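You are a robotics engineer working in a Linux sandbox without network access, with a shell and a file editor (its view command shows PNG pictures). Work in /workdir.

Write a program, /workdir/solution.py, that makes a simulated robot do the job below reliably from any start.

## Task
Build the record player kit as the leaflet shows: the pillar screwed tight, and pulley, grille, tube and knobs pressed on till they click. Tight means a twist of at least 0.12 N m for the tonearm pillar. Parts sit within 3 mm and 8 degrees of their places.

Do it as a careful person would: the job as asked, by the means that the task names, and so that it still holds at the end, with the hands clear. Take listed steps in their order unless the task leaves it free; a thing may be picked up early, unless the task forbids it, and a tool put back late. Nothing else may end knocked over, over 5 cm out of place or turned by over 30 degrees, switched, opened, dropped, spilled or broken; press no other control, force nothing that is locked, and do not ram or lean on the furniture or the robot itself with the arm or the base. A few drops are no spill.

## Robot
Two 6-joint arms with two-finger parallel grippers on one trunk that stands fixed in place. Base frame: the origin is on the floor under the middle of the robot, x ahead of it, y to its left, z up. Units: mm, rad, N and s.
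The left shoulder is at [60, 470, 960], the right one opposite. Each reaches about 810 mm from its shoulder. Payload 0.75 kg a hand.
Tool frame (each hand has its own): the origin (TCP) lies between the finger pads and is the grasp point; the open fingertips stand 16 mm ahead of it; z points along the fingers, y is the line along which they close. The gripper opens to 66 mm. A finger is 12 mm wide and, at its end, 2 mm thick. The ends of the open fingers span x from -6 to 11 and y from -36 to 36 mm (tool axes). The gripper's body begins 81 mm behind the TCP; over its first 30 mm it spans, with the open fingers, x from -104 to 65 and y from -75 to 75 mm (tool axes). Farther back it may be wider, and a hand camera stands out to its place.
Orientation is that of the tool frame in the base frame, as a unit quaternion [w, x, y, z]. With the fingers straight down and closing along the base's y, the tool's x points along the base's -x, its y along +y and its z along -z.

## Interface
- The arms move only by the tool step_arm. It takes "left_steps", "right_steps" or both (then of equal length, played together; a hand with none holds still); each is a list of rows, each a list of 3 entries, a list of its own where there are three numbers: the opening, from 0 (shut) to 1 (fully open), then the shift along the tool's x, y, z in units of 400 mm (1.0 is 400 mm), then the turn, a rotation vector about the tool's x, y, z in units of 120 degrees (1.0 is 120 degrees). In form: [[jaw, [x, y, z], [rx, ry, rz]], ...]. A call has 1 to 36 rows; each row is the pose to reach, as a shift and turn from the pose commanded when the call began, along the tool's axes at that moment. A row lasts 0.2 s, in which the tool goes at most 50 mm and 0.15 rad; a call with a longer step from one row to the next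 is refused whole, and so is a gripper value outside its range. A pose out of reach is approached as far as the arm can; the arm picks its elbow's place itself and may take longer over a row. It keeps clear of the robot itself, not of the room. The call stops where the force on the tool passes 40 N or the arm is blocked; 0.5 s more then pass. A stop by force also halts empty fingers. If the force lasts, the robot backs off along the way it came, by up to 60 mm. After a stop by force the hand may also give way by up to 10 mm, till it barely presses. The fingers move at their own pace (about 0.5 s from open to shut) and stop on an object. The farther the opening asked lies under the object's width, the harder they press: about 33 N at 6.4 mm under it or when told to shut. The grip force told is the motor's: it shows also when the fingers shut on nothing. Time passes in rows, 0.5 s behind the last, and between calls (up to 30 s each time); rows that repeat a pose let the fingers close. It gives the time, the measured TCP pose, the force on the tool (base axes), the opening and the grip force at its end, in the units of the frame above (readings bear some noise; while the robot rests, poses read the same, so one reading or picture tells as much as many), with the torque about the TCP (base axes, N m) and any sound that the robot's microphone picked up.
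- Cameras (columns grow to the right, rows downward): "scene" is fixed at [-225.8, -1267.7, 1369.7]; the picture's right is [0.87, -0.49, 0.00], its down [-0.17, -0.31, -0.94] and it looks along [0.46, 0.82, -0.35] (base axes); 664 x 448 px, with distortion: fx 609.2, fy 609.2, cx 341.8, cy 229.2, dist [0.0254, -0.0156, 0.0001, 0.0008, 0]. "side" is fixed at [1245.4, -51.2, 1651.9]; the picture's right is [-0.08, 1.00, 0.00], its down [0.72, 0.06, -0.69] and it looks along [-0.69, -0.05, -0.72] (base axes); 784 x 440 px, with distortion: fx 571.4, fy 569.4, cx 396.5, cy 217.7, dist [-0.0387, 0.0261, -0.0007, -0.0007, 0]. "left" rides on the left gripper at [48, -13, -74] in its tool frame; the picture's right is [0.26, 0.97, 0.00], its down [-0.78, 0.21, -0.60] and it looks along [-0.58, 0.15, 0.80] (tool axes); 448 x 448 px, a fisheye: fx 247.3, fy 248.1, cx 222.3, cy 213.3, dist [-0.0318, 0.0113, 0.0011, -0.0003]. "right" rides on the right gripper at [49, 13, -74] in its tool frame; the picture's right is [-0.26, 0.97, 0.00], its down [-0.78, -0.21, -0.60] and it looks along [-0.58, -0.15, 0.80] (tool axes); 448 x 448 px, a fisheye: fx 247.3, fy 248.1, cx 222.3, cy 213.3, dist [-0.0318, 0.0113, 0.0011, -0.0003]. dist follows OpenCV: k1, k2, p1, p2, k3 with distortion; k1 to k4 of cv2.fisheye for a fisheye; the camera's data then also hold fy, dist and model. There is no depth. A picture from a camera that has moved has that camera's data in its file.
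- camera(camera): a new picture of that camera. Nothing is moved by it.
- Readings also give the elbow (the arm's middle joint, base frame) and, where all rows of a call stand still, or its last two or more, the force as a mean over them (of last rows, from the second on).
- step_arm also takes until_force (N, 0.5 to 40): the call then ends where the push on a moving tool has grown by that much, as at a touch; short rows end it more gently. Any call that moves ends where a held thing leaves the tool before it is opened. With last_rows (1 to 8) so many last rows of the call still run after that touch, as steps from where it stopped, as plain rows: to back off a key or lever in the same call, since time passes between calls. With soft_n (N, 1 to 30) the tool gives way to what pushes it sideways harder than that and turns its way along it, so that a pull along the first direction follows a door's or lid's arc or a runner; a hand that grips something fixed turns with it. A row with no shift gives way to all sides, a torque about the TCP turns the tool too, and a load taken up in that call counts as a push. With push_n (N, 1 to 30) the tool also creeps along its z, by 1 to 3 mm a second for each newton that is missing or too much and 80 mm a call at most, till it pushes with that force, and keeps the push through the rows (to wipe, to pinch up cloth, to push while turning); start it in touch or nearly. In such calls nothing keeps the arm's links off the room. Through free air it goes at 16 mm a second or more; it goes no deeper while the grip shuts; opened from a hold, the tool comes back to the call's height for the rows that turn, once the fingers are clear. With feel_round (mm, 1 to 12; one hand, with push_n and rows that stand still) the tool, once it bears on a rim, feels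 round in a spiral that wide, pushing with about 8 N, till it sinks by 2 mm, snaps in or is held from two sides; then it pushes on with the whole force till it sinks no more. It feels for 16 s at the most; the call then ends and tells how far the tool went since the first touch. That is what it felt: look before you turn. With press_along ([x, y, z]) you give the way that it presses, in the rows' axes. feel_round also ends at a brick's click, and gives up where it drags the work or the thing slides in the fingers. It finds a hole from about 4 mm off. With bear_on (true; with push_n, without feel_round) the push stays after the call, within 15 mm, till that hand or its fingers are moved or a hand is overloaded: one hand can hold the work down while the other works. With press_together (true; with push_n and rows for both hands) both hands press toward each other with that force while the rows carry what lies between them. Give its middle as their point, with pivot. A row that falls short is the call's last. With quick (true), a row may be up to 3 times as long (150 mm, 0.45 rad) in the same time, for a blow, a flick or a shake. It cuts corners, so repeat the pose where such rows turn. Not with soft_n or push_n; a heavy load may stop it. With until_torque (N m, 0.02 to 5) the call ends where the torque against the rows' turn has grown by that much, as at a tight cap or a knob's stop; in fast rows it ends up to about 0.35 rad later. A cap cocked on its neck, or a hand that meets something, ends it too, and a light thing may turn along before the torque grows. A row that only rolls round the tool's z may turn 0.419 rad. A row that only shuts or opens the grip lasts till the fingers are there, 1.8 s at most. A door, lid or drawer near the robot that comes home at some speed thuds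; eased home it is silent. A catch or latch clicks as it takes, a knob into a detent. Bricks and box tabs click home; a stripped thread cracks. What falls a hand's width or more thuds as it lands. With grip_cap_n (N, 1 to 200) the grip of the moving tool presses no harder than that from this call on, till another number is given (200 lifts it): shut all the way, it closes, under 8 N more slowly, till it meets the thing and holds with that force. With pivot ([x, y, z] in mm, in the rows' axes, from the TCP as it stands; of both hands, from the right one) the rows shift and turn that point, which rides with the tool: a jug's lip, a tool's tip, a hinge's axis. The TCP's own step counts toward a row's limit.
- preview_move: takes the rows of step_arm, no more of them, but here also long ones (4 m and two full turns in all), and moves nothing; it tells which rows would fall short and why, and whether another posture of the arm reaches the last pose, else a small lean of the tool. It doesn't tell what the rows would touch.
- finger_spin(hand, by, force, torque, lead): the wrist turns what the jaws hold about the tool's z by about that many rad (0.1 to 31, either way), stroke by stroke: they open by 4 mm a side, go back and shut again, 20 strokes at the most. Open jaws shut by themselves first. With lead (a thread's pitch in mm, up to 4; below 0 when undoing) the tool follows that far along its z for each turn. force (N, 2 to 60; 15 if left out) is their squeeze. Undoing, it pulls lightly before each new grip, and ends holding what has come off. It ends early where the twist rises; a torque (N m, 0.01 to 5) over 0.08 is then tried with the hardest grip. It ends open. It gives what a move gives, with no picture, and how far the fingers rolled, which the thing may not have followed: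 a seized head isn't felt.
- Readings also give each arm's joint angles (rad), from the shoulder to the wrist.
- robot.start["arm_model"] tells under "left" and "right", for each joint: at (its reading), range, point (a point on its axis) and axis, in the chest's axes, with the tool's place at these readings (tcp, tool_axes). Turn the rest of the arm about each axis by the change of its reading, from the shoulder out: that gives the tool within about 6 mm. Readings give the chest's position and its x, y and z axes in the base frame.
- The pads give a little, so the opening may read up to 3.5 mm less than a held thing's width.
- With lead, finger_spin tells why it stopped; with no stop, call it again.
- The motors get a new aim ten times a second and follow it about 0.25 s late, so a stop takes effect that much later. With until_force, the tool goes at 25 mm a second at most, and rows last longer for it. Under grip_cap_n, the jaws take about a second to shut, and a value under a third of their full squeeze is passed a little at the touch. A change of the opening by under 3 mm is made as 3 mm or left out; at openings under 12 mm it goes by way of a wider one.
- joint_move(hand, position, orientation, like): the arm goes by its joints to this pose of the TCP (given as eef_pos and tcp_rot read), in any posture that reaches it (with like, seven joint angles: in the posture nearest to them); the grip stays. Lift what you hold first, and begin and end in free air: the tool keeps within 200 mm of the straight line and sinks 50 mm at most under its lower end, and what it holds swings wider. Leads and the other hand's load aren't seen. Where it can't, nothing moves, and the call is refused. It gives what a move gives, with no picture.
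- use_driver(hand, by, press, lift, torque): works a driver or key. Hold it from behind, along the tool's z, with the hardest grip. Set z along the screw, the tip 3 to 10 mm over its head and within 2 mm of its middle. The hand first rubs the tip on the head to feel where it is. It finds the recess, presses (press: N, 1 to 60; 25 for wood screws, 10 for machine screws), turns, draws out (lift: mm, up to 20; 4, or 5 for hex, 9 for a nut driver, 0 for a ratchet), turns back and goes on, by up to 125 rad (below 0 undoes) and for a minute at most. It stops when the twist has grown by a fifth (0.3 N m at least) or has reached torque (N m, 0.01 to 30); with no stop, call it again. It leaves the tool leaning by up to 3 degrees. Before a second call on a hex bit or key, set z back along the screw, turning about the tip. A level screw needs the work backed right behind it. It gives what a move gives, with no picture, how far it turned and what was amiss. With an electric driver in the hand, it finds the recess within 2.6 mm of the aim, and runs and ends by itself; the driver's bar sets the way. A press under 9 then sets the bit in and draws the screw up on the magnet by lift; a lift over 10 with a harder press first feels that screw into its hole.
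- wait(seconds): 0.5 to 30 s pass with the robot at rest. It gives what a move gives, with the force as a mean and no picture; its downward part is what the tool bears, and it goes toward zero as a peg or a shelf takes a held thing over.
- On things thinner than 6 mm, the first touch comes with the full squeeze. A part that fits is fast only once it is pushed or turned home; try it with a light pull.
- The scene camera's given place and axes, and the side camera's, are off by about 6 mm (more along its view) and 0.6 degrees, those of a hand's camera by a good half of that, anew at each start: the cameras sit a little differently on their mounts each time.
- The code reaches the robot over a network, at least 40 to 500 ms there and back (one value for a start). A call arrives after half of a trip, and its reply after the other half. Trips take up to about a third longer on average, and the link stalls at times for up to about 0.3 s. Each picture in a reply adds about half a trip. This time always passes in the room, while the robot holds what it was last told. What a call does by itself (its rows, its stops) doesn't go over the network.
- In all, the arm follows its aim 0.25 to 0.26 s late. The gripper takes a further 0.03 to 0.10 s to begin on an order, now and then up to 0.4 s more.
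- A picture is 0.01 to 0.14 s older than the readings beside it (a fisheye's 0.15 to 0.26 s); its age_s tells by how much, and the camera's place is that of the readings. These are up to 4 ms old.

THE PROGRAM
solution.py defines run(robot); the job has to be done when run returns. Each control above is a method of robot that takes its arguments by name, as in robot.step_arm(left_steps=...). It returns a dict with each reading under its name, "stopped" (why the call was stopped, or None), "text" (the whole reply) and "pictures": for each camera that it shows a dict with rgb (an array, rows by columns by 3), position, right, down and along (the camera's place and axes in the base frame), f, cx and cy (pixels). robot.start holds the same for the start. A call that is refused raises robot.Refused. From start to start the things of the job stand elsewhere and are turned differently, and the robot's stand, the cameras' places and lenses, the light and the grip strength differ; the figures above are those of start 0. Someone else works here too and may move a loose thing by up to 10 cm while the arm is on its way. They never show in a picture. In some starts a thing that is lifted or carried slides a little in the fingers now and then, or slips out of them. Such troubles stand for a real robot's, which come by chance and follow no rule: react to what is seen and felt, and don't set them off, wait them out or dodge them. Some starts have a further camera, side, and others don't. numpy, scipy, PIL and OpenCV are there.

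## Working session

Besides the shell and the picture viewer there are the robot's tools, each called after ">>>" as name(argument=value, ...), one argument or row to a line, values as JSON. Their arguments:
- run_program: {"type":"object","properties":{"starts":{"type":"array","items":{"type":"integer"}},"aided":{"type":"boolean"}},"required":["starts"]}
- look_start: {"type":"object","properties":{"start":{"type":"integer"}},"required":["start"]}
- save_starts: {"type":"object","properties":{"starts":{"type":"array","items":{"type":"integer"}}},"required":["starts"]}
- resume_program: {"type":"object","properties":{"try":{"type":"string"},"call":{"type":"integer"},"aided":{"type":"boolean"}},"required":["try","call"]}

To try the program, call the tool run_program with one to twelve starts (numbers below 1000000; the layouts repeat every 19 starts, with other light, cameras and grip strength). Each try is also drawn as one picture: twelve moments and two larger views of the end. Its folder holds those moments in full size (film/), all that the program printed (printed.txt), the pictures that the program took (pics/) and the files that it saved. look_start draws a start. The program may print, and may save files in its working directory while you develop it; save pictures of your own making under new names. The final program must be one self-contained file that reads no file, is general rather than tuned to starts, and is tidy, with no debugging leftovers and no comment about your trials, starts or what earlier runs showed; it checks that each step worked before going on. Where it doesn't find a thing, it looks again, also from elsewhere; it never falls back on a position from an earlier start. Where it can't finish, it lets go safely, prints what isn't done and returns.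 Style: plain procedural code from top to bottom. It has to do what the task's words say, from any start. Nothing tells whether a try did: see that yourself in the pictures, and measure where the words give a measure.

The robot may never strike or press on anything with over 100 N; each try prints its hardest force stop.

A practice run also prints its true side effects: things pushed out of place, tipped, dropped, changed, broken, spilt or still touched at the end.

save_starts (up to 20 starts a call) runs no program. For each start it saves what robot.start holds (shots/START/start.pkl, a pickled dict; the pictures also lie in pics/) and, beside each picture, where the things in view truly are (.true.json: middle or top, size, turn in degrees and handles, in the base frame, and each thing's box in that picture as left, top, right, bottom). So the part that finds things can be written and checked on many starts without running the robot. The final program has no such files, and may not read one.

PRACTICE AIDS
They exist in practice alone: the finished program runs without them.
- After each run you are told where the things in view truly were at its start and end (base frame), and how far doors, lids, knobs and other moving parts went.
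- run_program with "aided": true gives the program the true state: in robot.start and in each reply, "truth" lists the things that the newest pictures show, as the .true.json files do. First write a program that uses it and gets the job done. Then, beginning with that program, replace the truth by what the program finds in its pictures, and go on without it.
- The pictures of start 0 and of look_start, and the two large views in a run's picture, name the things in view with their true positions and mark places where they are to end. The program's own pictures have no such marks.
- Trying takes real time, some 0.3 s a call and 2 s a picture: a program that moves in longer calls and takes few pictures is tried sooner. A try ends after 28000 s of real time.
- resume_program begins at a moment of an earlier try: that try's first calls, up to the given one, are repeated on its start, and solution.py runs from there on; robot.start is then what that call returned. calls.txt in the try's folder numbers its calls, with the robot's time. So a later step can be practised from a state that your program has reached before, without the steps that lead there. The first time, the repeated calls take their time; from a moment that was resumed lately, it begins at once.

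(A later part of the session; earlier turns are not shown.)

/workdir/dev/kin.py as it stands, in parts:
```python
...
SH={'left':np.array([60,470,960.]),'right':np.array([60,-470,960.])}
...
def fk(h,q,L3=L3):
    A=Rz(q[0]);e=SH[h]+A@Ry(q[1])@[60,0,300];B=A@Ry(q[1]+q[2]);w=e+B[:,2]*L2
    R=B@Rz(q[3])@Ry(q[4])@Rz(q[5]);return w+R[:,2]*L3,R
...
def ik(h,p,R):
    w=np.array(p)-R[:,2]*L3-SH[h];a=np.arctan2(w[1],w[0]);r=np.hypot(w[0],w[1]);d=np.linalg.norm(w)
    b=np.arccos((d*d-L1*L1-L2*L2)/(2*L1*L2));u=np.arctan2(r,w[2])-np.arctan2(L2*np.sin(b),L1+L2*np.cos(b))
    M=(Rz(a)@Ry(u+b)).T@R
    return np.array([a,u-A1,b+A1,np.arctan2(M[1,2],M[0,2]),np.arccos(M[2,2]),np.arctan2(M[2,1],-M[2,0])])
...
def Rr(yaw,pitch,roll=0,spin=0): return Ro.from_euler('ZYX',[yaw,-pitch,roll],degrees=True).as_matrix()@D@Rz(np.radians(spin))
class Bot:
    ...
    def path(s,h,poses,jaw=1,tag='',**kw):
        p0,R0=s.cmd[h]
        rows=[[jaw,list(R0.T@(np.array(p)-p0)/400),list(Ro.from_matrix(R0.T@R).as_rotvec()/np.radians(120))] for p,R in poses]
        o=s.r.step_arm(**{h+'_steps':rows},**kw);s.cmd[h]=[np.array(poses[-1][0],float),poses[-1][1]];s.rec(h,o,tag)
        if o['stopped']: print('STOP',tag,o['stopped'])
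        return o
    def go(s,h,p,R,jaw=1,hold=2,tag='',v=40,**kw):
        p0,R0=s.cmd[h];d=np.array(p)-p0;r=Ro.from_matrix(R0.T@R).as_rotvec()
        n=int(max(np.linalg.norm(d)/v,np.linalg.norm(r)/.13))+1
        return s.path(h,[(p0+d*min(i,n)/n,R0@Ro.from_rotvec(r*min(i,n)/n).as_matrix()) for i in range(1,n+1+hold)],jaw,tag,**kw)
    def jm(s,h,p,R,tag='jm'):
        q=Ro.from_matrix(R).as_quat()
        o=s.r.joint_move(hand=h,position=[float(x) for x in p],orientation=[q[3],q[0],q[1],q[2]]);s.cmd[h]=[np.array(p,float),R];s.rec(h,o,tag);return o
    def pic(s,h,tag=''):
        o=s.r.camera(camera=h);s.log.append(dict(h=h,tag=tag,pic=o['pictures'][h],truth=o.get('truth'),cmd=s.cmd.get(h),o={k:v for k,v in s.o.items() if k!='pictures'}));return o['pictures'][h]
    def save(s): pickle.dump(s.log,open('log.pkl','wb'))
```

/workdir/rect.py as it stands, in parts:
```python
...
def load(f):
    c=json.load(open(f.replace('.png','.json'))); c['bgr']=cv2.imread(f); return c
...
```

>>> run_program(
  starts=[0,3,11],
)

```text
start 0: the program ran to its end; ended at 151 s after 99 calls; force stops 0; side effects: none; picture: runs/003_start0/film.png
truly, at the start (base frame, mm): player plinth middle [550.0, 70.0, 772.0], turned -90.0 degrees; brass bearing bush middle [514.0, 237.0, 752.0], turned -27.0 degrees; small motor middle [444.0, 231.0, 755.0], turned -3.0 degrees; rubber idler wheel middle [511.0, -314.0, 751.0], turned -91.0 degrees; drive hub middle [447.0, 339.0, 770.0], turned 48.0 degrees; turntable platter middle [600.0, 380.0, 765.0], turned 0.0 degrees; singles adapter middle [440.0, -333.0, 751.0], turned -90.0 degrees; forked arm rest middle [590.0, -210.0, 782.0], turned -90.0 degrees; tonearm middle [547.0, -145.0, 764.0], turned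 -90.0 degrees; counterweight middle [519.0, -92.0, 749.0], turned -11.0 degrees; pickup cartridge middle [569.0, -262.0, 758.0], turned -180.0 degrees; small speaker middle [724.0, -314.0, 755.0], turned 152.0 degrees; motor pulley middle [623.0, -220.0, 753.0], turned 31.0 degrees; tonearm pillar middle [690.0, -222.0, 757.0], turned 114.0 degrees; speaker grille middle [590.0, -333.0, 753.0], turned -90.0 degrees; amplifier tube middle [681.0, -156.0, 756.0], turned 51.0 degrees
truly, at the end (base frame, mm): player plinth middle [550.0, 70.0, 772.0], turned -90.0 degrees; brass bearing bush middle [514.0, 237.0, 752.0], turned -27.0 degrees; small motor middle [444.0, 231.0, 755.0], turned -3.0 degrees; rubber idler wheel middle [511.0, -314.0, 751.0], turned -91.0 degrees; drive hub middle [447.0, 339.0, 770.0], turned 48.0 degrees; turntable platter middle [600.0, 380.0, 765.0], turned 0.0 degrees; singles adapter middle [440.0, -333.0, 751.0], turned -90.0 degrees; forked arm rest middle [590.0, -210.0, 782.0], turned -90.0 degrees; tonearm middle [547.0, -145.0, 764.0], turned -90.0 degrees; counterweight middle [519.0, -92.0, 749.0], turned -11.0 degrees; pickup cartridge middle [569.0, -262.0, 758.0], turned -180.0 degrees; small speaker middle [724.0, -314.0, 755.0], turned 152.0 degrees; motor pulley middle [623.0, -220.0, 753.0], turned 31.0 degrees; tonearm pillar middle [690.0, -222.0, 757.0], turned 114.0 degrees; speaker grille middle [590.0, -333.0, 753.0], turned -90.0 degrees; amplifier tube middle [681.0, -156.0, 756.0], turned 51.0 degrees
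1798934665.833157
clock: 2.2
left_eef_pos: [318.7, 154.3, 1059.4]
left_tcp_rot: [-0.008, 0.002, 1.0, 0.009]
left_ft_force: [-1.5, 0.5, -1.2]
left_torque: [-0.05, -0.09, 0.04]
left_gripper_width: 66.0
left_grip_force: 0.1
left_joint angles: [0.885, 0.183, 0.0, 1.337, 0.002, 1.646, 0.88]
left_elbow: [132.0, 382.1, 1244.0]
right_eef_pos: [425.1, -303.1, 942.5]
right_tcp_rot: [-0.013, -0.174, 0.985, -0.003]
right_ft_force: [-4.6, -2.1, -0.9]
right_torque: [0.01, 0.07, 0.06]
right_gripper_width: 66.0
right_grip_force: 0.1
right_joint angles: [0.429, 0.22, 0.0, 1.682, 0.0, 1.267, 0.079]
right_elbow: [171.9, -419.0, 1239.8]
chest position: [-0.1, -0.1, 960.0]
chest axes: [[1.0, 0.0, 0.0], [0.0, 1.0, 0.0], [0.0, 0.0, 1.0]]
93.05800580978394 1798934758.8911667

start 3: the program ran to its end; ended at 157 s after 99 calls; force stops 0; side effects: none; picture: runs/003_start3/film.png
truly, at the start (base frame, mm): player plinth middle [550.0, -26.0, 772.0], turned -92.0 degrees; brass bearing bush middle [506.0, 451.0, 753.0], turned 101.0 degrees; small motor middle [369.0, 361.0, 755.0], turned 51.0 degrees; rubber idler wheel middle [722.0, -399.0, 745.0], turned 37.0 degrees; drive hub middle [470.0, 236.0, 770.0], turned -71.0 degrees; turntable platter middle [600.0, 280.0, 765.0], turned 0.0 degrees; singles adapter middle [410.0, -387.0, 751.0], turned 113.0 degrees; forked arm rest middle [590.0, -310.0, 782.0], turned -90.0 degrees; tonearm middle [547.0, -245.0, 764.0], turned -90.0 degrees; counterweight middle [553.0, -190.0, 752.0], turned -98.0 degrees; pickup cartridge middle [535.0, -361.0, 758.0], turned 10.0 degrees; small speaker middle [652.0, -392.0, 757.0], turned -10.0 degrees; motor pulley middle [520.0, -279.0, 753.0], turned 34.0 degrees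; tonearm pillar middle [718.0, -289.0, 751.0], turned -1.0 degrees; speaker grille middle [564.0, -425.0, 753.0], turned 117.0 degrees; amplifier tube middle [705.0, -341.0, 755.0], turned -30.0 degrees
truly, at the end (base frame, mm): player plinth middle [550.0, -26.0, 772.0], turned -92.0 degrees; brass bearing bush middle [506.0, 451.0, 753.0], turned 101.0 degrees; small motor middle [369.0, 361.0, 755.0], turned 51.0 degrees; rubber idler wheel middle [722.0, -399.0, 745.0], turned 37.0 degrees; drive hub middle [470.0, 236.0, 770.0], turned -71.0 degrees; turntable platter middle [600.0, 280.0, 765.0], turned 0.0 degrees; singles adapter middle [410.0, -387.0, 751.0], turned 113.0 degrees; forked arm rest middle [590.0, -310.0, 782.0], turned -90.0 degrees; tonearm middle [547.0, -245.0, 764.0], turned -90.0 degrees; counterweight middle [553.0, -190.0, 752.0], turned -98.0 degrees; pickup cartridge middle [535.0, -361.0, 758.0], turned 10.0 degrees; small speaker middle [652.0, -392.0, 757.0], turned -10.0 degrees; motor pulley middle [520.0, -279.0, 753.0], turned 34.0 degrees; tonearm pillar middle [718.0, -289.0, 751.0], turned -1.0 degrees; speaker grille middle [564.0, -425.0, 753.0], turned 117.0 degrees; amplifier tube middle [705.0, -341.0, 755.0], turned -30.0 degrees
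1798934665.809915
clock: 2.4
left_eef_pos: [349.4, 45.0, 964.5]
left_tcp_rot: [-0.007, 0.003, 1.0, 0.011]
left_ft_force: [-0.2, -0.2, 0.1]
left_torque: [-0.05, -0.01, -0.02]
left_gripper_width: 66.0
left_grip_force: 0.1
left_joint angles: [0.974, 0.606, 0.0, 0.995, 0.0, 1.569, 0.967]
left_elbow: [183.9, 288.0, 1173.1]
right_eef_pos: [429.6, -301.8, 947.1]
right_tcp_rot: [-0.004, -0.174, 0.985, -0.002]
right_ft_force: [-0.4, -0.4, 2.1]
right_torque: [0.02, 0.1, 0.07]
right_gripper_width: 66.0
right_grip_force: 0.0
right_joint angles: [0.428, 0.216, 0.0, 1.67, -0.002, 1.264, 0.079]
right_elbow: [171.2, -419.0, 1240.1]
chest position: [-0.0, -0.0, 959.9]
chest axes: [[1.0, 0.0, 0.0], [0.0, 1.0, 0.0], [0.0, 0.0, 1.0]]
96.70734190940857 1798934762.5172606

start 11: the program ran to its end; ended at 156 s after 99 calls; force stops 0; side effects: none; picture: runs/003_start11/film.png
truly, at the start (base frame, mm): player plinth middle [555.0, 77.0, 772.0], turned -89.0 degrees; brass bearing bush middle [543.0, 499.0, 759.0], turned -2.0 degrees; small motor middle [461.0, 328.0, 766.0], turned 154.0 degrees; rubber idler wheel middle [515.0, -333.0, 751.0], turned -90.0 degrees; drive hub middle [431.0, 392.0, 777.0], turned 104.0 degrees; turntable platter middle [600.0, 380.0, 765.0], turned 0.0 degrees; singles adapter middle [408.0, -304.0, 751.0], turned 46.0 degrees; forked arm rest middle [590.0, -210.0, 782.0], turned -90.0 degrees; tonearm middle [547.0, -145.0, 764.0], turned -90.0 degrees; counterweight middle [693.0, -237.0, 758.0], turned -121.0 degrees; pickup cartridge middle [632.0, -280.0, 758.0], turned 78.0 degrees; small speaker middle [665.0, -333.0, 758.0], turned -90.0 degrees; motor pulley middle [532.0, -278.0, 753.0], turned -165.0 degrees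; tonearm pillar middle [679.0, -192.0, 757.0], turned -124.0 degrees; speaker grille middle [590.0, -333.0, 753.0], turned -90.0 degrees; amplifier tube middle [652.0, -90.0, 750.0], turned -48.0 degrees
truly, at the end (base frame, mm): player plinth middle [555.0, 77.0, 772.0], turned -89.0 degrees; brass bearing bush middle [543.0, 499.0, 759.0], turned -2.0 degrees; small motor middle [461.0, 328.0, 766.0], turned 154.0 degrees; rubber idler wheel middle [515.0, -333.0, 751.0], turned -90.0 degrees; drive hub middle [431.0, 392.0, 777.0], turned 104.0 degrees; turntable platter middle [600.0, 380.0, 765.0], turned 0.0 degrees; singles adapter middle [408.0, -304.0, 751.0], turned 46.0 degrees; forked arm rest middle [590.0, -210.0, 782.0], turned -90.0 degrees; tonearm middle [547.0, -145.0, 764.0], turned -90.0 degrees; counterweight middle [693.0, -237.0, 758.0], turned -121.0 degrees; pickup cartridge middle [632.0, -280.0, 758.0], turned 78.0 degrees; small speaker middle [665.0, -333.0, 758.0], turned -90.0 degrees; motor pulley middle [532.0, -278.0, 753.0], turned -165.0 degrees; tonearm pillar middle [679.0, -192.0, 757.0], turned -124.0 degrees; speaker grille middle [590.0, -333.0, 753.0], turned -90.0 degrees; amplifier tube middle [652.0, -90.0, 750.0], turned -48.0 degrees
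1798934665.8310773
clock: 2.2
left_eef_pos: [277.3, 83.6, 1057.8]
left_tcp_rot: [-0.005, 0.002, 1.0, 0.01]
left_ft_force: [2.3, -3.1, 1.7]
left_torque: [0.06, 0.08, 0.02]
left_gripper_width: 66.0
left_grip_force: 0.1
left_joint angles: [1.059, 0.314, 0.0, 1.155, 0.0, 1.695, 1.054]
left_elbow: [133.0, 339.8, 1227.1]
right_eef_pos: [428.0, -302.2, 946.0]
right_tcp_rot: [-0.007, -0.176, 0.984, -0.002]
right_ft_force: [-1.7, -0.2, 1.9]
right_torque: [0.0, 0.05, 0.09]
right_gripper_width: 66.0
right_grip_force: 0.0
right_joint angles: [0.428, 0.216, 0.0, 1.674, 0.0, 1.265, 0.073]
right_elbow: [171.0, -418.9, 1240.0]
chest position: [0.1, 0.2, 960.0]
chest axes: [[1.0, 0.0, 0.0], [0.0, 1.0, 0.0], [0.0, 0.0, 1.0]]
94.2000024318695 1798934760.031082
```

```bash
cd /workdir; cat >> dev/kin.py <<'E'
QLO=np.array([-3.05,-1.8,.25,-3.05,-1.83,-3.05]);QHI=np.array([3.05,1.2,3.1,3.05,2.19,3.05])
def ok(h,p,R):
    with np.errstate(invalid='ignore'): q=ik(h,p,R)
    return bool(np.all(q>QLO)&np.all(q<QHI)&(q[4]>.3))
E
cat > solution.py <<'E'
import sys; sys.path.insert(0,'/workdir/dev')
from kin import *
def run(robot):
    b=Bot(robot);t=time.time()
    T={x['name']:x for x in robot.start['truth']}
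    home={'left':([330,470,1000],D),'right':([330,-470,1000],D)}
    for h in home: b.jm(h,*home[h])
    rng=np.random.default_rng(0)
    C=np.array(T['player plinth']['centre'])
    for h in home:
        for jaw in (0,.2,.4,.7,1):
            b.go(h,home[h][0]-np.array([0,np.sign(SH[h][1])*150,150]),Rr(0,-20),jaw=jaw,hold=4);b.pic(h,'jaw')
        b.go(h,*home[h])
        n=0
        while n<40:
            p=np.array([rng.uniform(280,600),C[1]+rng.uniform(-330,330),rng.uniform(880,1030)])
            d=C-p;az=np.degrees(np.arctan2(d[1],d[0]));el=np.degrees(np.arctan2(np.hypot(d[0],d[1]),-d[2]))
            R=Rr(az+rng.uniform(-30,30),np.clip(el-15+rng.uniform(-20,20),-20,50),rng.uniform(-20,20),rng.uniform(-80,80))
            cam=p+R@[48,0,-74];v=R.T@(C-cam);v/=np.linalg.norm(v)
            if v@[-.25,0,.97]<.95 or not ok(h,p,R) or abs(ik(h,p,R)[5])>2: continue
            q0=ik(h,*b.cmd[h]);q1=ik(h,p,R);k=int(np.abs((q1-q0)*[1.6,1.6,1.3,1,1,1]).sum()/.16)+2
            P=[fk(h,q0+(q1-q0)*i/k) for i in range(1,k+1)]
            if min(x[0][2] for x in P)<875 or k>33: continue
            try: b.path(h,P+P[-1:]*2,tag='cal')
            except robot.Refused: continue
            b.pic(h,'cal');n+=1
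        b.jm(h,*home[h])
        for nme,x in T.items():
            c=np.array(x['centre'])
            if nme=='player plinth' or (c[1]>C[1])!=(h=='left'): continue
            az=np.degrees(np.arctan2(*(c-SH[h])[1::-1]))
            for spin in(-50,50):
                for pitch in range(0,50,5):
                    R=Rr(az,pitch,0,spin);z=855 if h=='right' else 835;p=c-R[:,2]*(z-c[2])/-R[2,2]+R[:,0]*10
                    if ok(h,p,R): b.go(h,p,R);b.pic(h,nme);break
        b.go(h,*home[h])
    for c in('scene','side'): b.pic(c,c)
    b.save();print(time.time()-t)
E
```

```text
(no output)
```

>>> run_program(
  starts=[0,12,14,4],
  aided=true,
)

```text
start 0: the program ran to its end; ended at 596 s after 250 calls; force stops 0; side effects: none; picture: runs/004_start0/film.png
truly, at the start (base frame, mm): player plinth middle [550.0, 70.0, 772.0], turned -90.0 degrees; brass bearing bush middle [514.0, 237.0, 752.0], turned -27.0 degrees; small motor middle [444.0, 231.0, 755.0], turned -3.0 degrees; rubber idler wheel middle [511.0, -314.0, 751.0], turned -91.0 degrees; drive hub middle [447.0, 339.0, 770.0], turned 48.0 degrees; turntable platter middle [600.0, 380.0, 765.0], turned 0.0 degrees; singles adapter middle [440.0, -333.0, 751.0], turned -90.0 degrees; forked arm rest middle [590.0, -210.0, 782.0], turned -90.0 degrees; tonearm middle [547.0, -145.0, 764.0], turned -90.0 degrees; counterweight middle [519.0, -92.0, 749.0], turned -11.0 degrees; pickup cartridge middle [569.0, -262.0, 758.0], turned -180.0 degrees; small speaker middle [724.0, -314.0, 755.0], turned 152.0 degrees; motor pulley middle [623.0, -220.0, 753.0], turned 31.0 degrees; tonearm pillar middle [690.0, -222.0, 757.0], turned 114.0 degrees; speaker grille middle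 [590.0, -333.0, 753.0], turned -90.0 degrees; amplifier tube middle [681.0, -156.0, 756.0], turned 51.0 degrees
truly, at the end (base frame, mm): player plinth middle [550.0, 70.0, 772.0], turned -90.0 degrees; brass bearing bush middle [514.0, 237.0, 752.0], turned -27.0 degrees; small motor middle [444.0, 231.0, 755.0], turned -3.0 degrees; rubber idler wheel middle [512.0, -313.0, 751.0], turned -91.0 degrees; drive hub middle [447.0, 339.0, 770.0], turned 48.0 degrees; turntable platter middle [600.0, 380.0, 765.0], turned 0.0 degrees; singles adapter middle [441.0, -332.0, 751.0], turned -90.0 degrees; forked arm rest middle [621.0, -193.0, 760.0], turned 108.0 degrees; tonearm middle [548.0, -144.0, 764.0], turned -90.0 degrees; counterweight middle [519.0, -92.0, 749.0], turned -11.0 degrees; pickup cartridge middle [570.0, -261.0, 758.0], turned -180.0 degrees; small speaker middle [724.0, -314.0, 755.0], turned 152.0 degrees; motor pulley middle [624.0, -219.0, 753.0], turned 30.0 degrees; tonearm pillar middle [691.0, -220.0, 757.0], turned 111.0 degrees; speaker grille middle [591.0, -332.0, 753.0], turned -90.0 degrees; amplifier tube middle [681.0, -154.0, 757.0], turned 51.0 degrees
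443.5660011768341

start 12: the program ran to its end; ended at 622 s after 250 calls; force stops 0; side effects: none; picture: runs/004_start12/film.png
truly, at the start (base frame, mm): player plinth middle [550.0, 20.0, 772.0], turned -90.0 degrees; brass bearing bush middle [464.0, 415.0, 759.0], turned 160.0 degrees; small motor middle [449.0, 243.0, 767.0], turned -84.0 degrees; rubber idler wheel middle [515.0, -383.0, 751.0], turned -90.0 degrees; drive hub middle [436.0, 359.0, 770.0], turned 154.0 degrees; turntable platter middle [600.0, 344.0, 765.0], turned 6.0 degrees; singles adapter middle [454.0, -393.0, 751.0], turned 19.0 degrees; forked arm rest middle [590.0, -260.0, 782.0], turned -90.0 degrees; tonearm middle [547.0, -195.0, 764.0], turned -90.0 degrees; counterweight middle [671.0, -173.0, 758.0], turned -147.0 degrees; pickup cartridge middle [625.0, -240.0, 758.0], turned 169.0 degrees; small speaker middle [665.0, -383.0, 758.0], turned -90.0 degrees; motor pulley middle [515.0, -320.0, 753.0], turned -90.0 degrees; tonearm pillar middle [595.0, -149.0, 751.0], turned 80.0 degrees; speaker grille middle [590.0, -383.0, 753.0], turned -90.0 degrees; amplifier tube middle [563.0, -307.0, 757.0], turned 56.0 degrees
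truly, at the end (base frame, mm): player plinth middle [550.0, 20.0, 772.0], turned -90.0 degrees; brass bearing bush middle [464.0, 415.0, 759.0], turned 160.0 degrees; small motor middle [449.0, 243.0, 767.0], turned -84.0 degrees; rubber idler wheel middle [515.0, -383.0, 751.0], turned -90.0 degrees; drive hub middle [436.0, 359.0, 770.0], turned 154.0 degrees; turntable platter middle [600.0, 344.0, 765.0], turned 6.0 degrees; singles adapter middle [454.0, -393.0, 751.0], turned 19.0 degrees; forked arm rest middle [590.0, -260.0, 782.0], turned -90.0 degrees; tonearm middle [547.0, -195.0, 764.0], turned -90.0 degrees; counterweight middle [671.0, -173.0, 758.0], turned -147.0 degrees; pickup cartridge middle [625.0, -240.0, 758.0], turned 169.0 degrees; small speaker middle [665.0, -383.0, 758.0], turned -90.0 degrees; motor pulley middle [515.0, -320.0, 753.0], turned -90.0 degrees; tonearm pillar middle [595.0, -149.0, 751.0], turned 80.0 degrees; speaker grille middle [590.0, -383.0, 753.0], turned -90.0 degrees; amplifier tube middle [563.0, -307.0, 757.0], turned 56.0 degrees
440.9687249660492

start 14: the program ran to its end; ended at 618 s after 250 calls; force stops 0; side effects: none; picture: runs/004_start14/film.png
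truly, at the start (base frame, mm): player plinth middle [550.0, -30.0, 772.0], turned -90.0 degrees; brass bearing bush middle [387.0, 363.0, 752.0], turned 116.0 degrees; small motor middle [495.0, 137.0, 761.0], turned -105.0 degrees; rubber idler wheel middle [508.0, -407.0, 751.0], turned -84.0 degrees; drive hub middle [372.0, 214.0, 764.0], turned 112.0 degrees; turntable platter middle [600.0, 280.0, 765.0], turned 0.0 degrees; singles adapter middle [443.0, -420.0, 751.0], turned 90.0 degrees; forked arm rest middle [590.0, -310.0, 782.0], turned -90.0 degrees; tonearm middle [547.0, -245.0, 764.0], turned -90.0 degrees; counterweight middle [632.0, -323.0, 758.0], turned -99.0 degrees; pickup cartridge middle [620.0, -195.0, 751.0], turned 69.0 degrees; small speaker middle [665.0, -433.0, 758.0], turned -90.0 degrees; motor pulley middle [545.0, -205.0, 747.0], turned -76.0 degrees; tonearm pillar middle [715.0, -384.0, 755.0], turned -50.0 degrees; speaker grille middle [590.0, -433.0, 753.0], turned -90.0 degrees; amplifier tube middle [521.0, -268.0, 756.0], turned 120.0 degrees
truly, at the end (base frame, mm): player plinth middle [550.0, -30.0, 772.0], turned -90.0 degrees; brass bearing bush middle [387.0, 363.0, 752.0], turned 116.0 degrees; small motor middle [495.0, 137.0, 761.0], turned -104.0 degrees; rubber idler wheel middle [506.0, -392.0, 751.0], turned -83.0 degrees; drive hub middle [372.0, 214.0, 764.0], turned 112.0 degrees; turntable platter middle [600.0, 280.0, 765.0], turned 0.0 degrees; singles adapter middle [442.0, -406.0, 751.0], turned 92.0 degrees; forked arm rest middle [586.0, -293.0, 782.0], turned -90.0 degrees; tonearm middle [542.0, -229.0, 764.0], turned -89.0 degrees; counterweight middle [629.0, -305.0, 758.0], turned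 -98.0 degrees; pickup cartridge middle [615.0, -189.0, 752.0], turned 91.0 degrees; small speaker middle [663.0, -416.0, 758.0], turned -89.0 degrees; motor pulley middle [543.0, -192.0, 747.0], turned -78.0 degrees; tonearm pillar middle [715.0, -374.0, 754.0], turned -67.0 degrees; speaker grille middle [589.0, -417.0, 753.0], turned -89.0 degrees; amplifier tube middle [517.0, -253.0, 756.0], turned 121.0 degrees
449.2719769477844

start 4: the program ran to its end; ended at 619 s after 250 calls; force stops 0; side effects: none; picture: runs/004_start4/film.png
truly, at the start (base frame, mm): player plinth middle [482.0, 3.0, 772.0], turned -170.0 degrees; brass bearing bush middle [442.0, 506.0, 753.0], turned -71.0 degrees; small motor middle [480.0, 176.0, 755.0], turned -7.0 degrees; rubber idler wheel middle [515.0, -383.0, 751.0], turned -90.0 degrees; drive hub middle [370.0, 351.0, 765.0], turned -109.0 degrees; turntable platter middle [600.0, 330.0, 765.0], turned 0.0 degrees; singles adapter middle [444.0, -404.0, 751.0], turned -160.0 degrees; forked arm rest middle [590.0, -260.0, 782.0], turned -90.0 degrees; tonearm middle [547.0, -195.0, 764.0], turned -90.0 degrees; counterweight middle [550.0, -256.0, 758.0], turned -177.0 degrees; pickup cartridge middle [535.0, -319.0, 758.0], turned 159.0 degrees; small speaker middle [665.0, -383.0, 758.0], turned -90.0 degrees; motor pulley middle [564.0, -156.0, 747.0], turned 104.0 degrees; tonearm pillar middle [582.0, -353.0, 770.0], turned 9.0 degrees; speaker grille middle [590.0, -383.0, 753.0], turned -90.0 degrees; amplifier tube middle [760.0, -392.0, 751.0], turned -41.0 degrees
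truly, at the end (base frame, mm): player plinth middle [482.0, 3.0, 772.0], turned -170.0 degrees; brass bearing bush middle [442.0, 506.0, 753.0], turned -71.0 degrees; small motor middle [480.0, 176.0, 755.0], turned -7.0 degrees; rubber idler wheel middle [515.0, -383.0, 751.0], turned -90.0 degrees; drive hub middle [370.0, 351.0, 765.0], turned -109.0 degrees; turntable platter middle [600.0, 330.0, 765.0], turned 0.0 degrees; singles adapter middle [444.0, -404.0, 751.0], turned -160.0 degrees; forked arm rest middle [590.0, -260.0, 782.0], turned -91.0 degrees; tonearm middle [547.0, -195.0, 764.0], turned -90.0 degrees; small speaker middle [665.0, -383.0, 758.0], turned -90.0 degrees; motor pulley middle [564.0, -156.0, 747.0], turned 104.0 degrees; tonearm pillar middle [582.0, -353.0, 770.0], turned 9.0 degrees; speaker grille middle [590.0, -383.0, 753.0], turned -90.0 degrees; amplifier tube middle [760.0, -392.0, 751.0], turned -41.0 degrees; ribbed knob middle [458.0, -242.0, 754.0], turned 16.0 degrees; ribbed knob middle [391.0, -224.0, 751.0], turned -147.0 degrees
445.1149685382843
```

```bash
cd /workdir/dev; cat > cam.py <<'E'
import cv2,numpy as np,pickle
def RC(c): 
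    R=np.array([c['right'],c['down'],c['along']]).T;u,_,v=np.linalg.svd(R);return u@v
def projc(c,q):
    r=np.hypot(q[...,0],q[...,1])+1e-9; t=np.arctan2(r,q[...,2]); k=c['dist']
    if c['model']=='fisheye':
        td=t*(1+k[0]*t**2+k[1]*t**4+k[2]*t**6+k[3]*t**8)
    else:
        td=np.tan(t); td=td*(1+k[0]*td**2+k[1]*td**4)
    return np.stack([c['cx']+c['f']*td*q[...,0]/r,c['cy']+c['fy']*td*q[...,1]/r],-1)
def proj(c,P): return projc(c,(P-np.array(c['position']))@RC(c))
def view(c,P,half,n=400):
    d=np.array(P)-c['position'];z=d/np.linalg.norm(d);x=np.cross(z,[0,0,1]);x/=np.linalg.norm(x);y=np.cross(z,x)
    v,u=(np.mgrid[0:n,0:n]-(n-1)/2)*2*half/n
    m=proj(c,P+u[...,None]*x+v[...,None]*y).astype(np.float32)
    return cv2.remap(np.ascontiguousarray(c['rgb'][...,::-1]),m[...,0],m[...,1],cv2.INTER_CUBIC)
def grid(ims,w,f):
    ims=list(ims)
    while len(ims)%w: ims.append(ims[0]*0)
    cv2.imwrite(f,np.vstack([np.hstack(ims[i:i+w]) for i in range(0,len(ims),w)]))
E
python3 - <<'E'
from cam import *
L=pickle.load(open('/workdir/runs/004_start12/log.pkl','rb'))
ims=[]
for e in L:
    if 'pic' in e and e['tag'] not in('cal','scene','side'): ims.append(e['pic']['rgb'][...,::-1])
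print(len(ims))
grid(ims[0:5:2]+ims[5:13]+ims[13:18:4]+ims[18:25],5,'../v/a.png')
grid(ims[25:],5,'../v/b.png')
print([t for e in L if 'pic' in e for t in e['truth'] if 'knob' in t['name']][:2], {t['name'] for e in L if 'pic' in e for t in e['truth']})
E
```

```text
40
[] {'brass bearing bush', 'forked arm rest', 'rubber idler wheel', 'small motor', 'amplifier tube', 'small speaker', 'singles adapter', 'player plinth', 'drive hub', 'pickup cartridge', 'motor pulley', 'tonearm pillar', 'turntable platter', 'speaker grille', 'counterweight', 'tonearm'}
```

View /workdir/v/a.png

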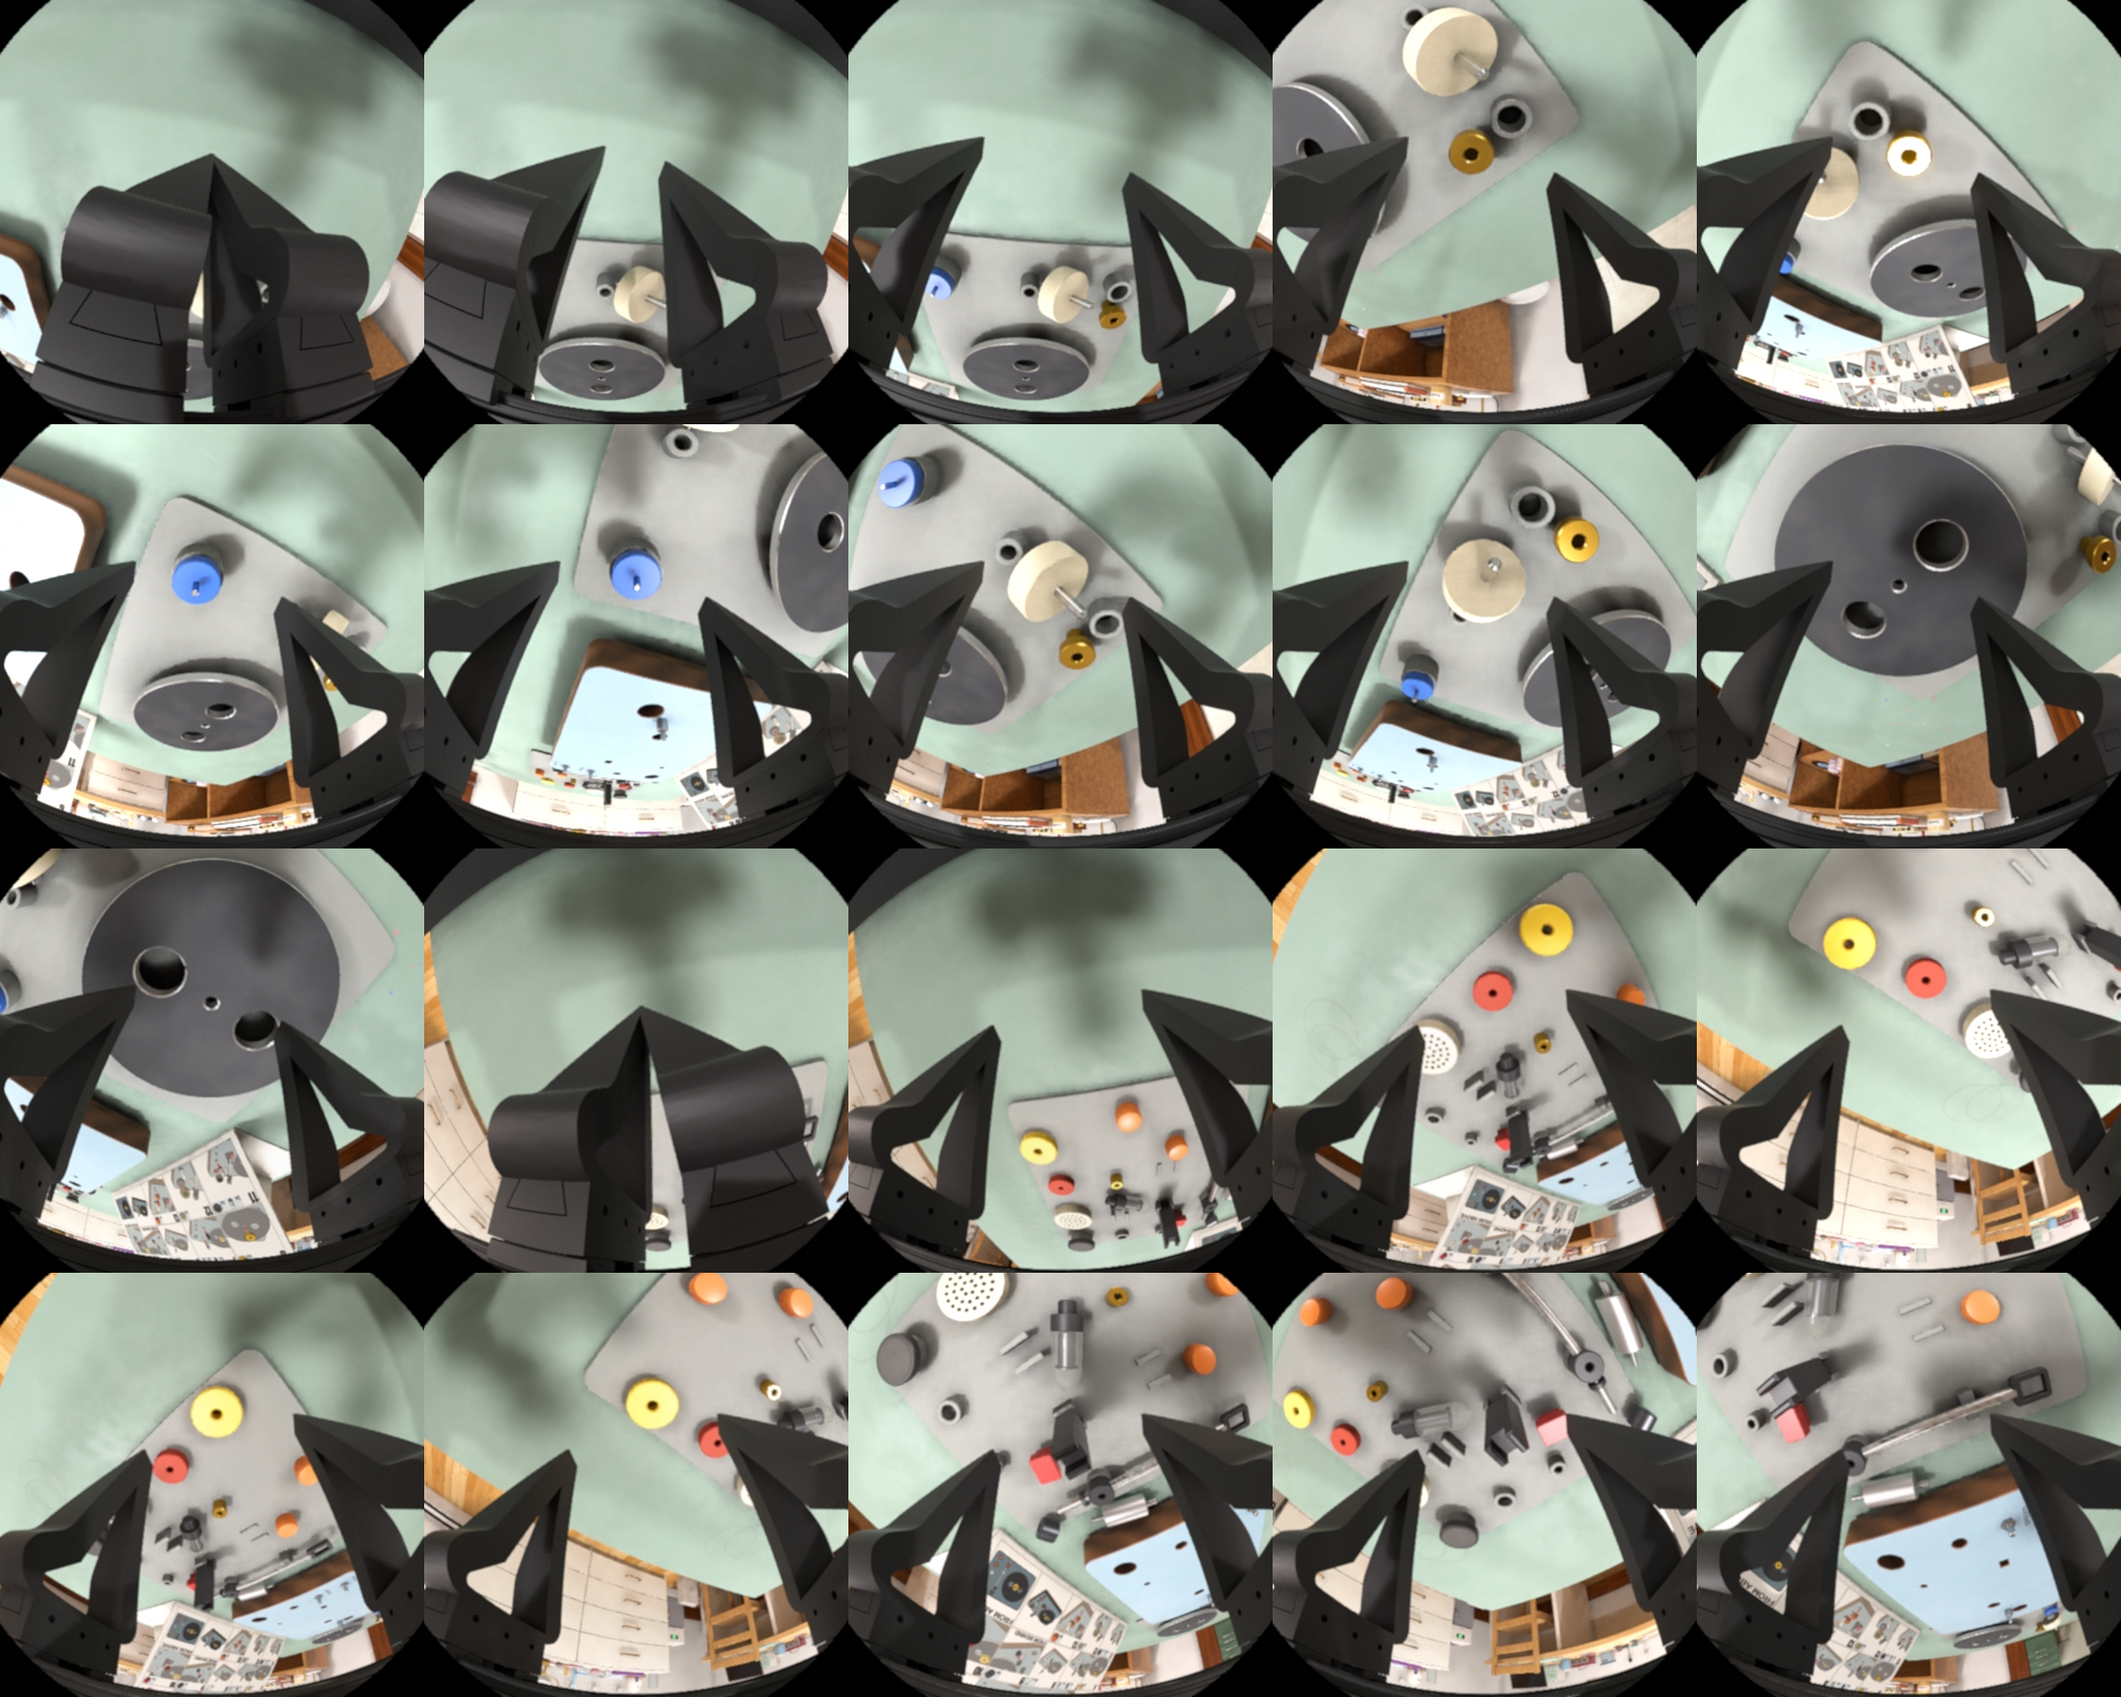

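View /workdir/v/b.png

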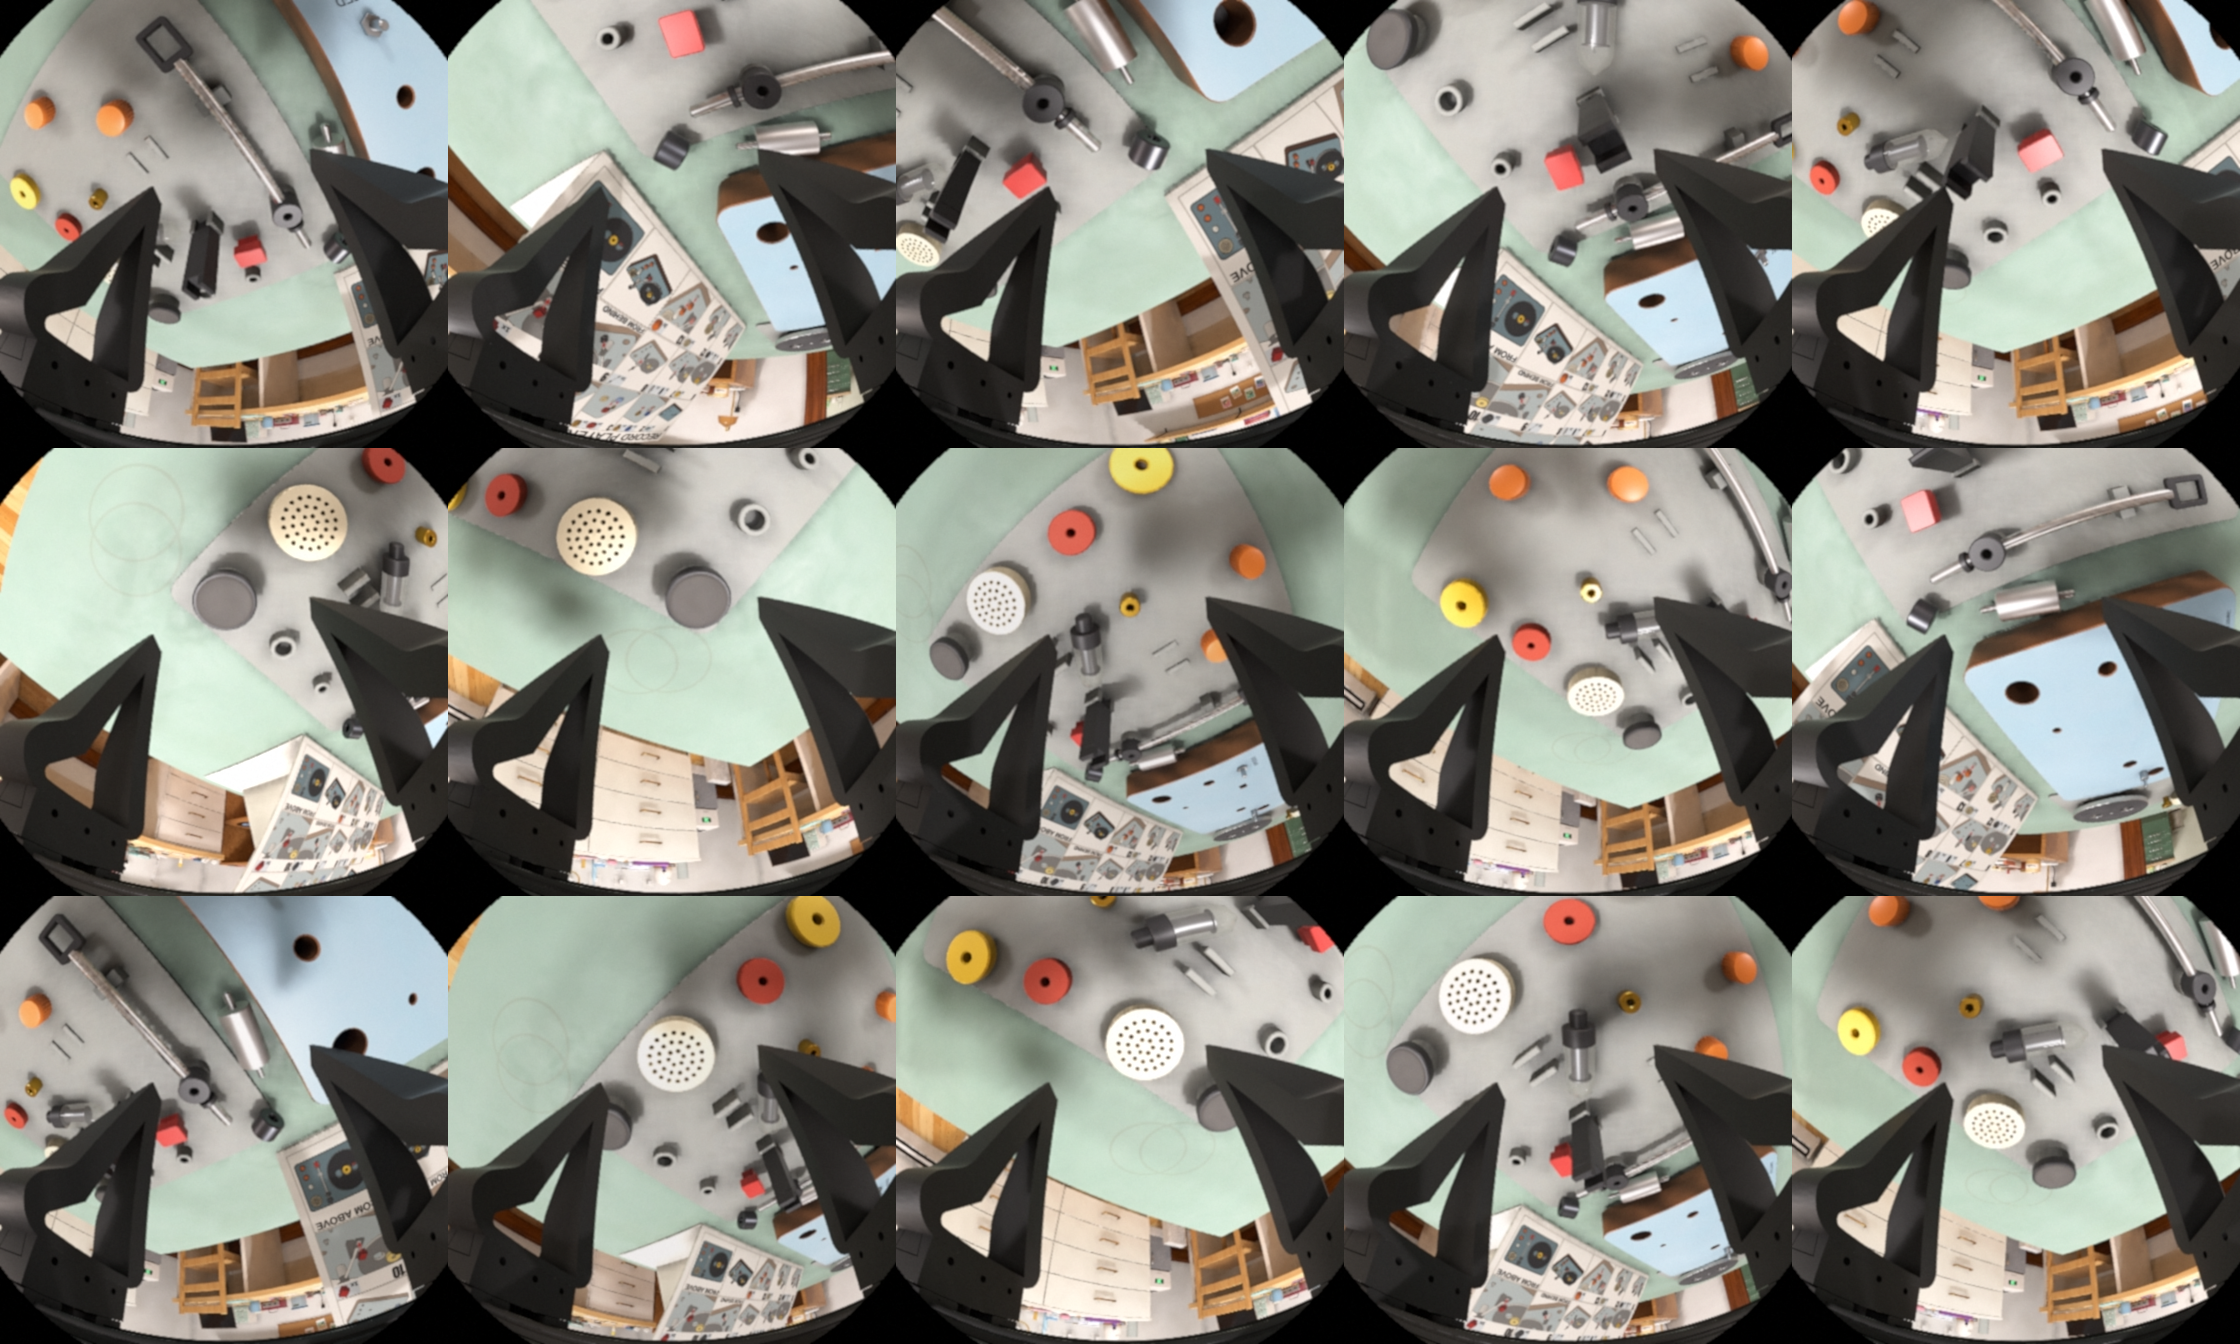

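```bash
cd /workdir/dev; python3 - <<'E'
from cam import *
def top(c,x0,x1,y0,y1,z,s):
    X,Y=np.mgrid[x1:x0:-s,y1:y0:-s]
    m=proj(c,np.stack([X,Y,X*0+z],-1)).astype(np.float32)
    return cv2.remap(np.ascontiguousarray(c['rgb'][...,::-1]),m[...,0],m[...,1],cv2.INTER_CUBIC)
d=pickle.load(open('/workdir/shots/12/start.pkl','rb'))
a=top(d['pictures']['side'],400,700,-180,220,776,.5)
L=pickle.load(open('/workdir/runs/004_start12/log.pkl','rb'))
C=[e['pic'] for e in L if 'pic' in e and e['tag']=='cal']
ims=[a]+[top(c,400,700,-180,220,776,.5) for c in (C[0],C[5],C[45])]
for im in ims: cv2.rectangle(im,(100,80),(700,520),(0,0,255),1)
grid(ims,2,'../v/a.png')
E
```

```text
(no output)
```

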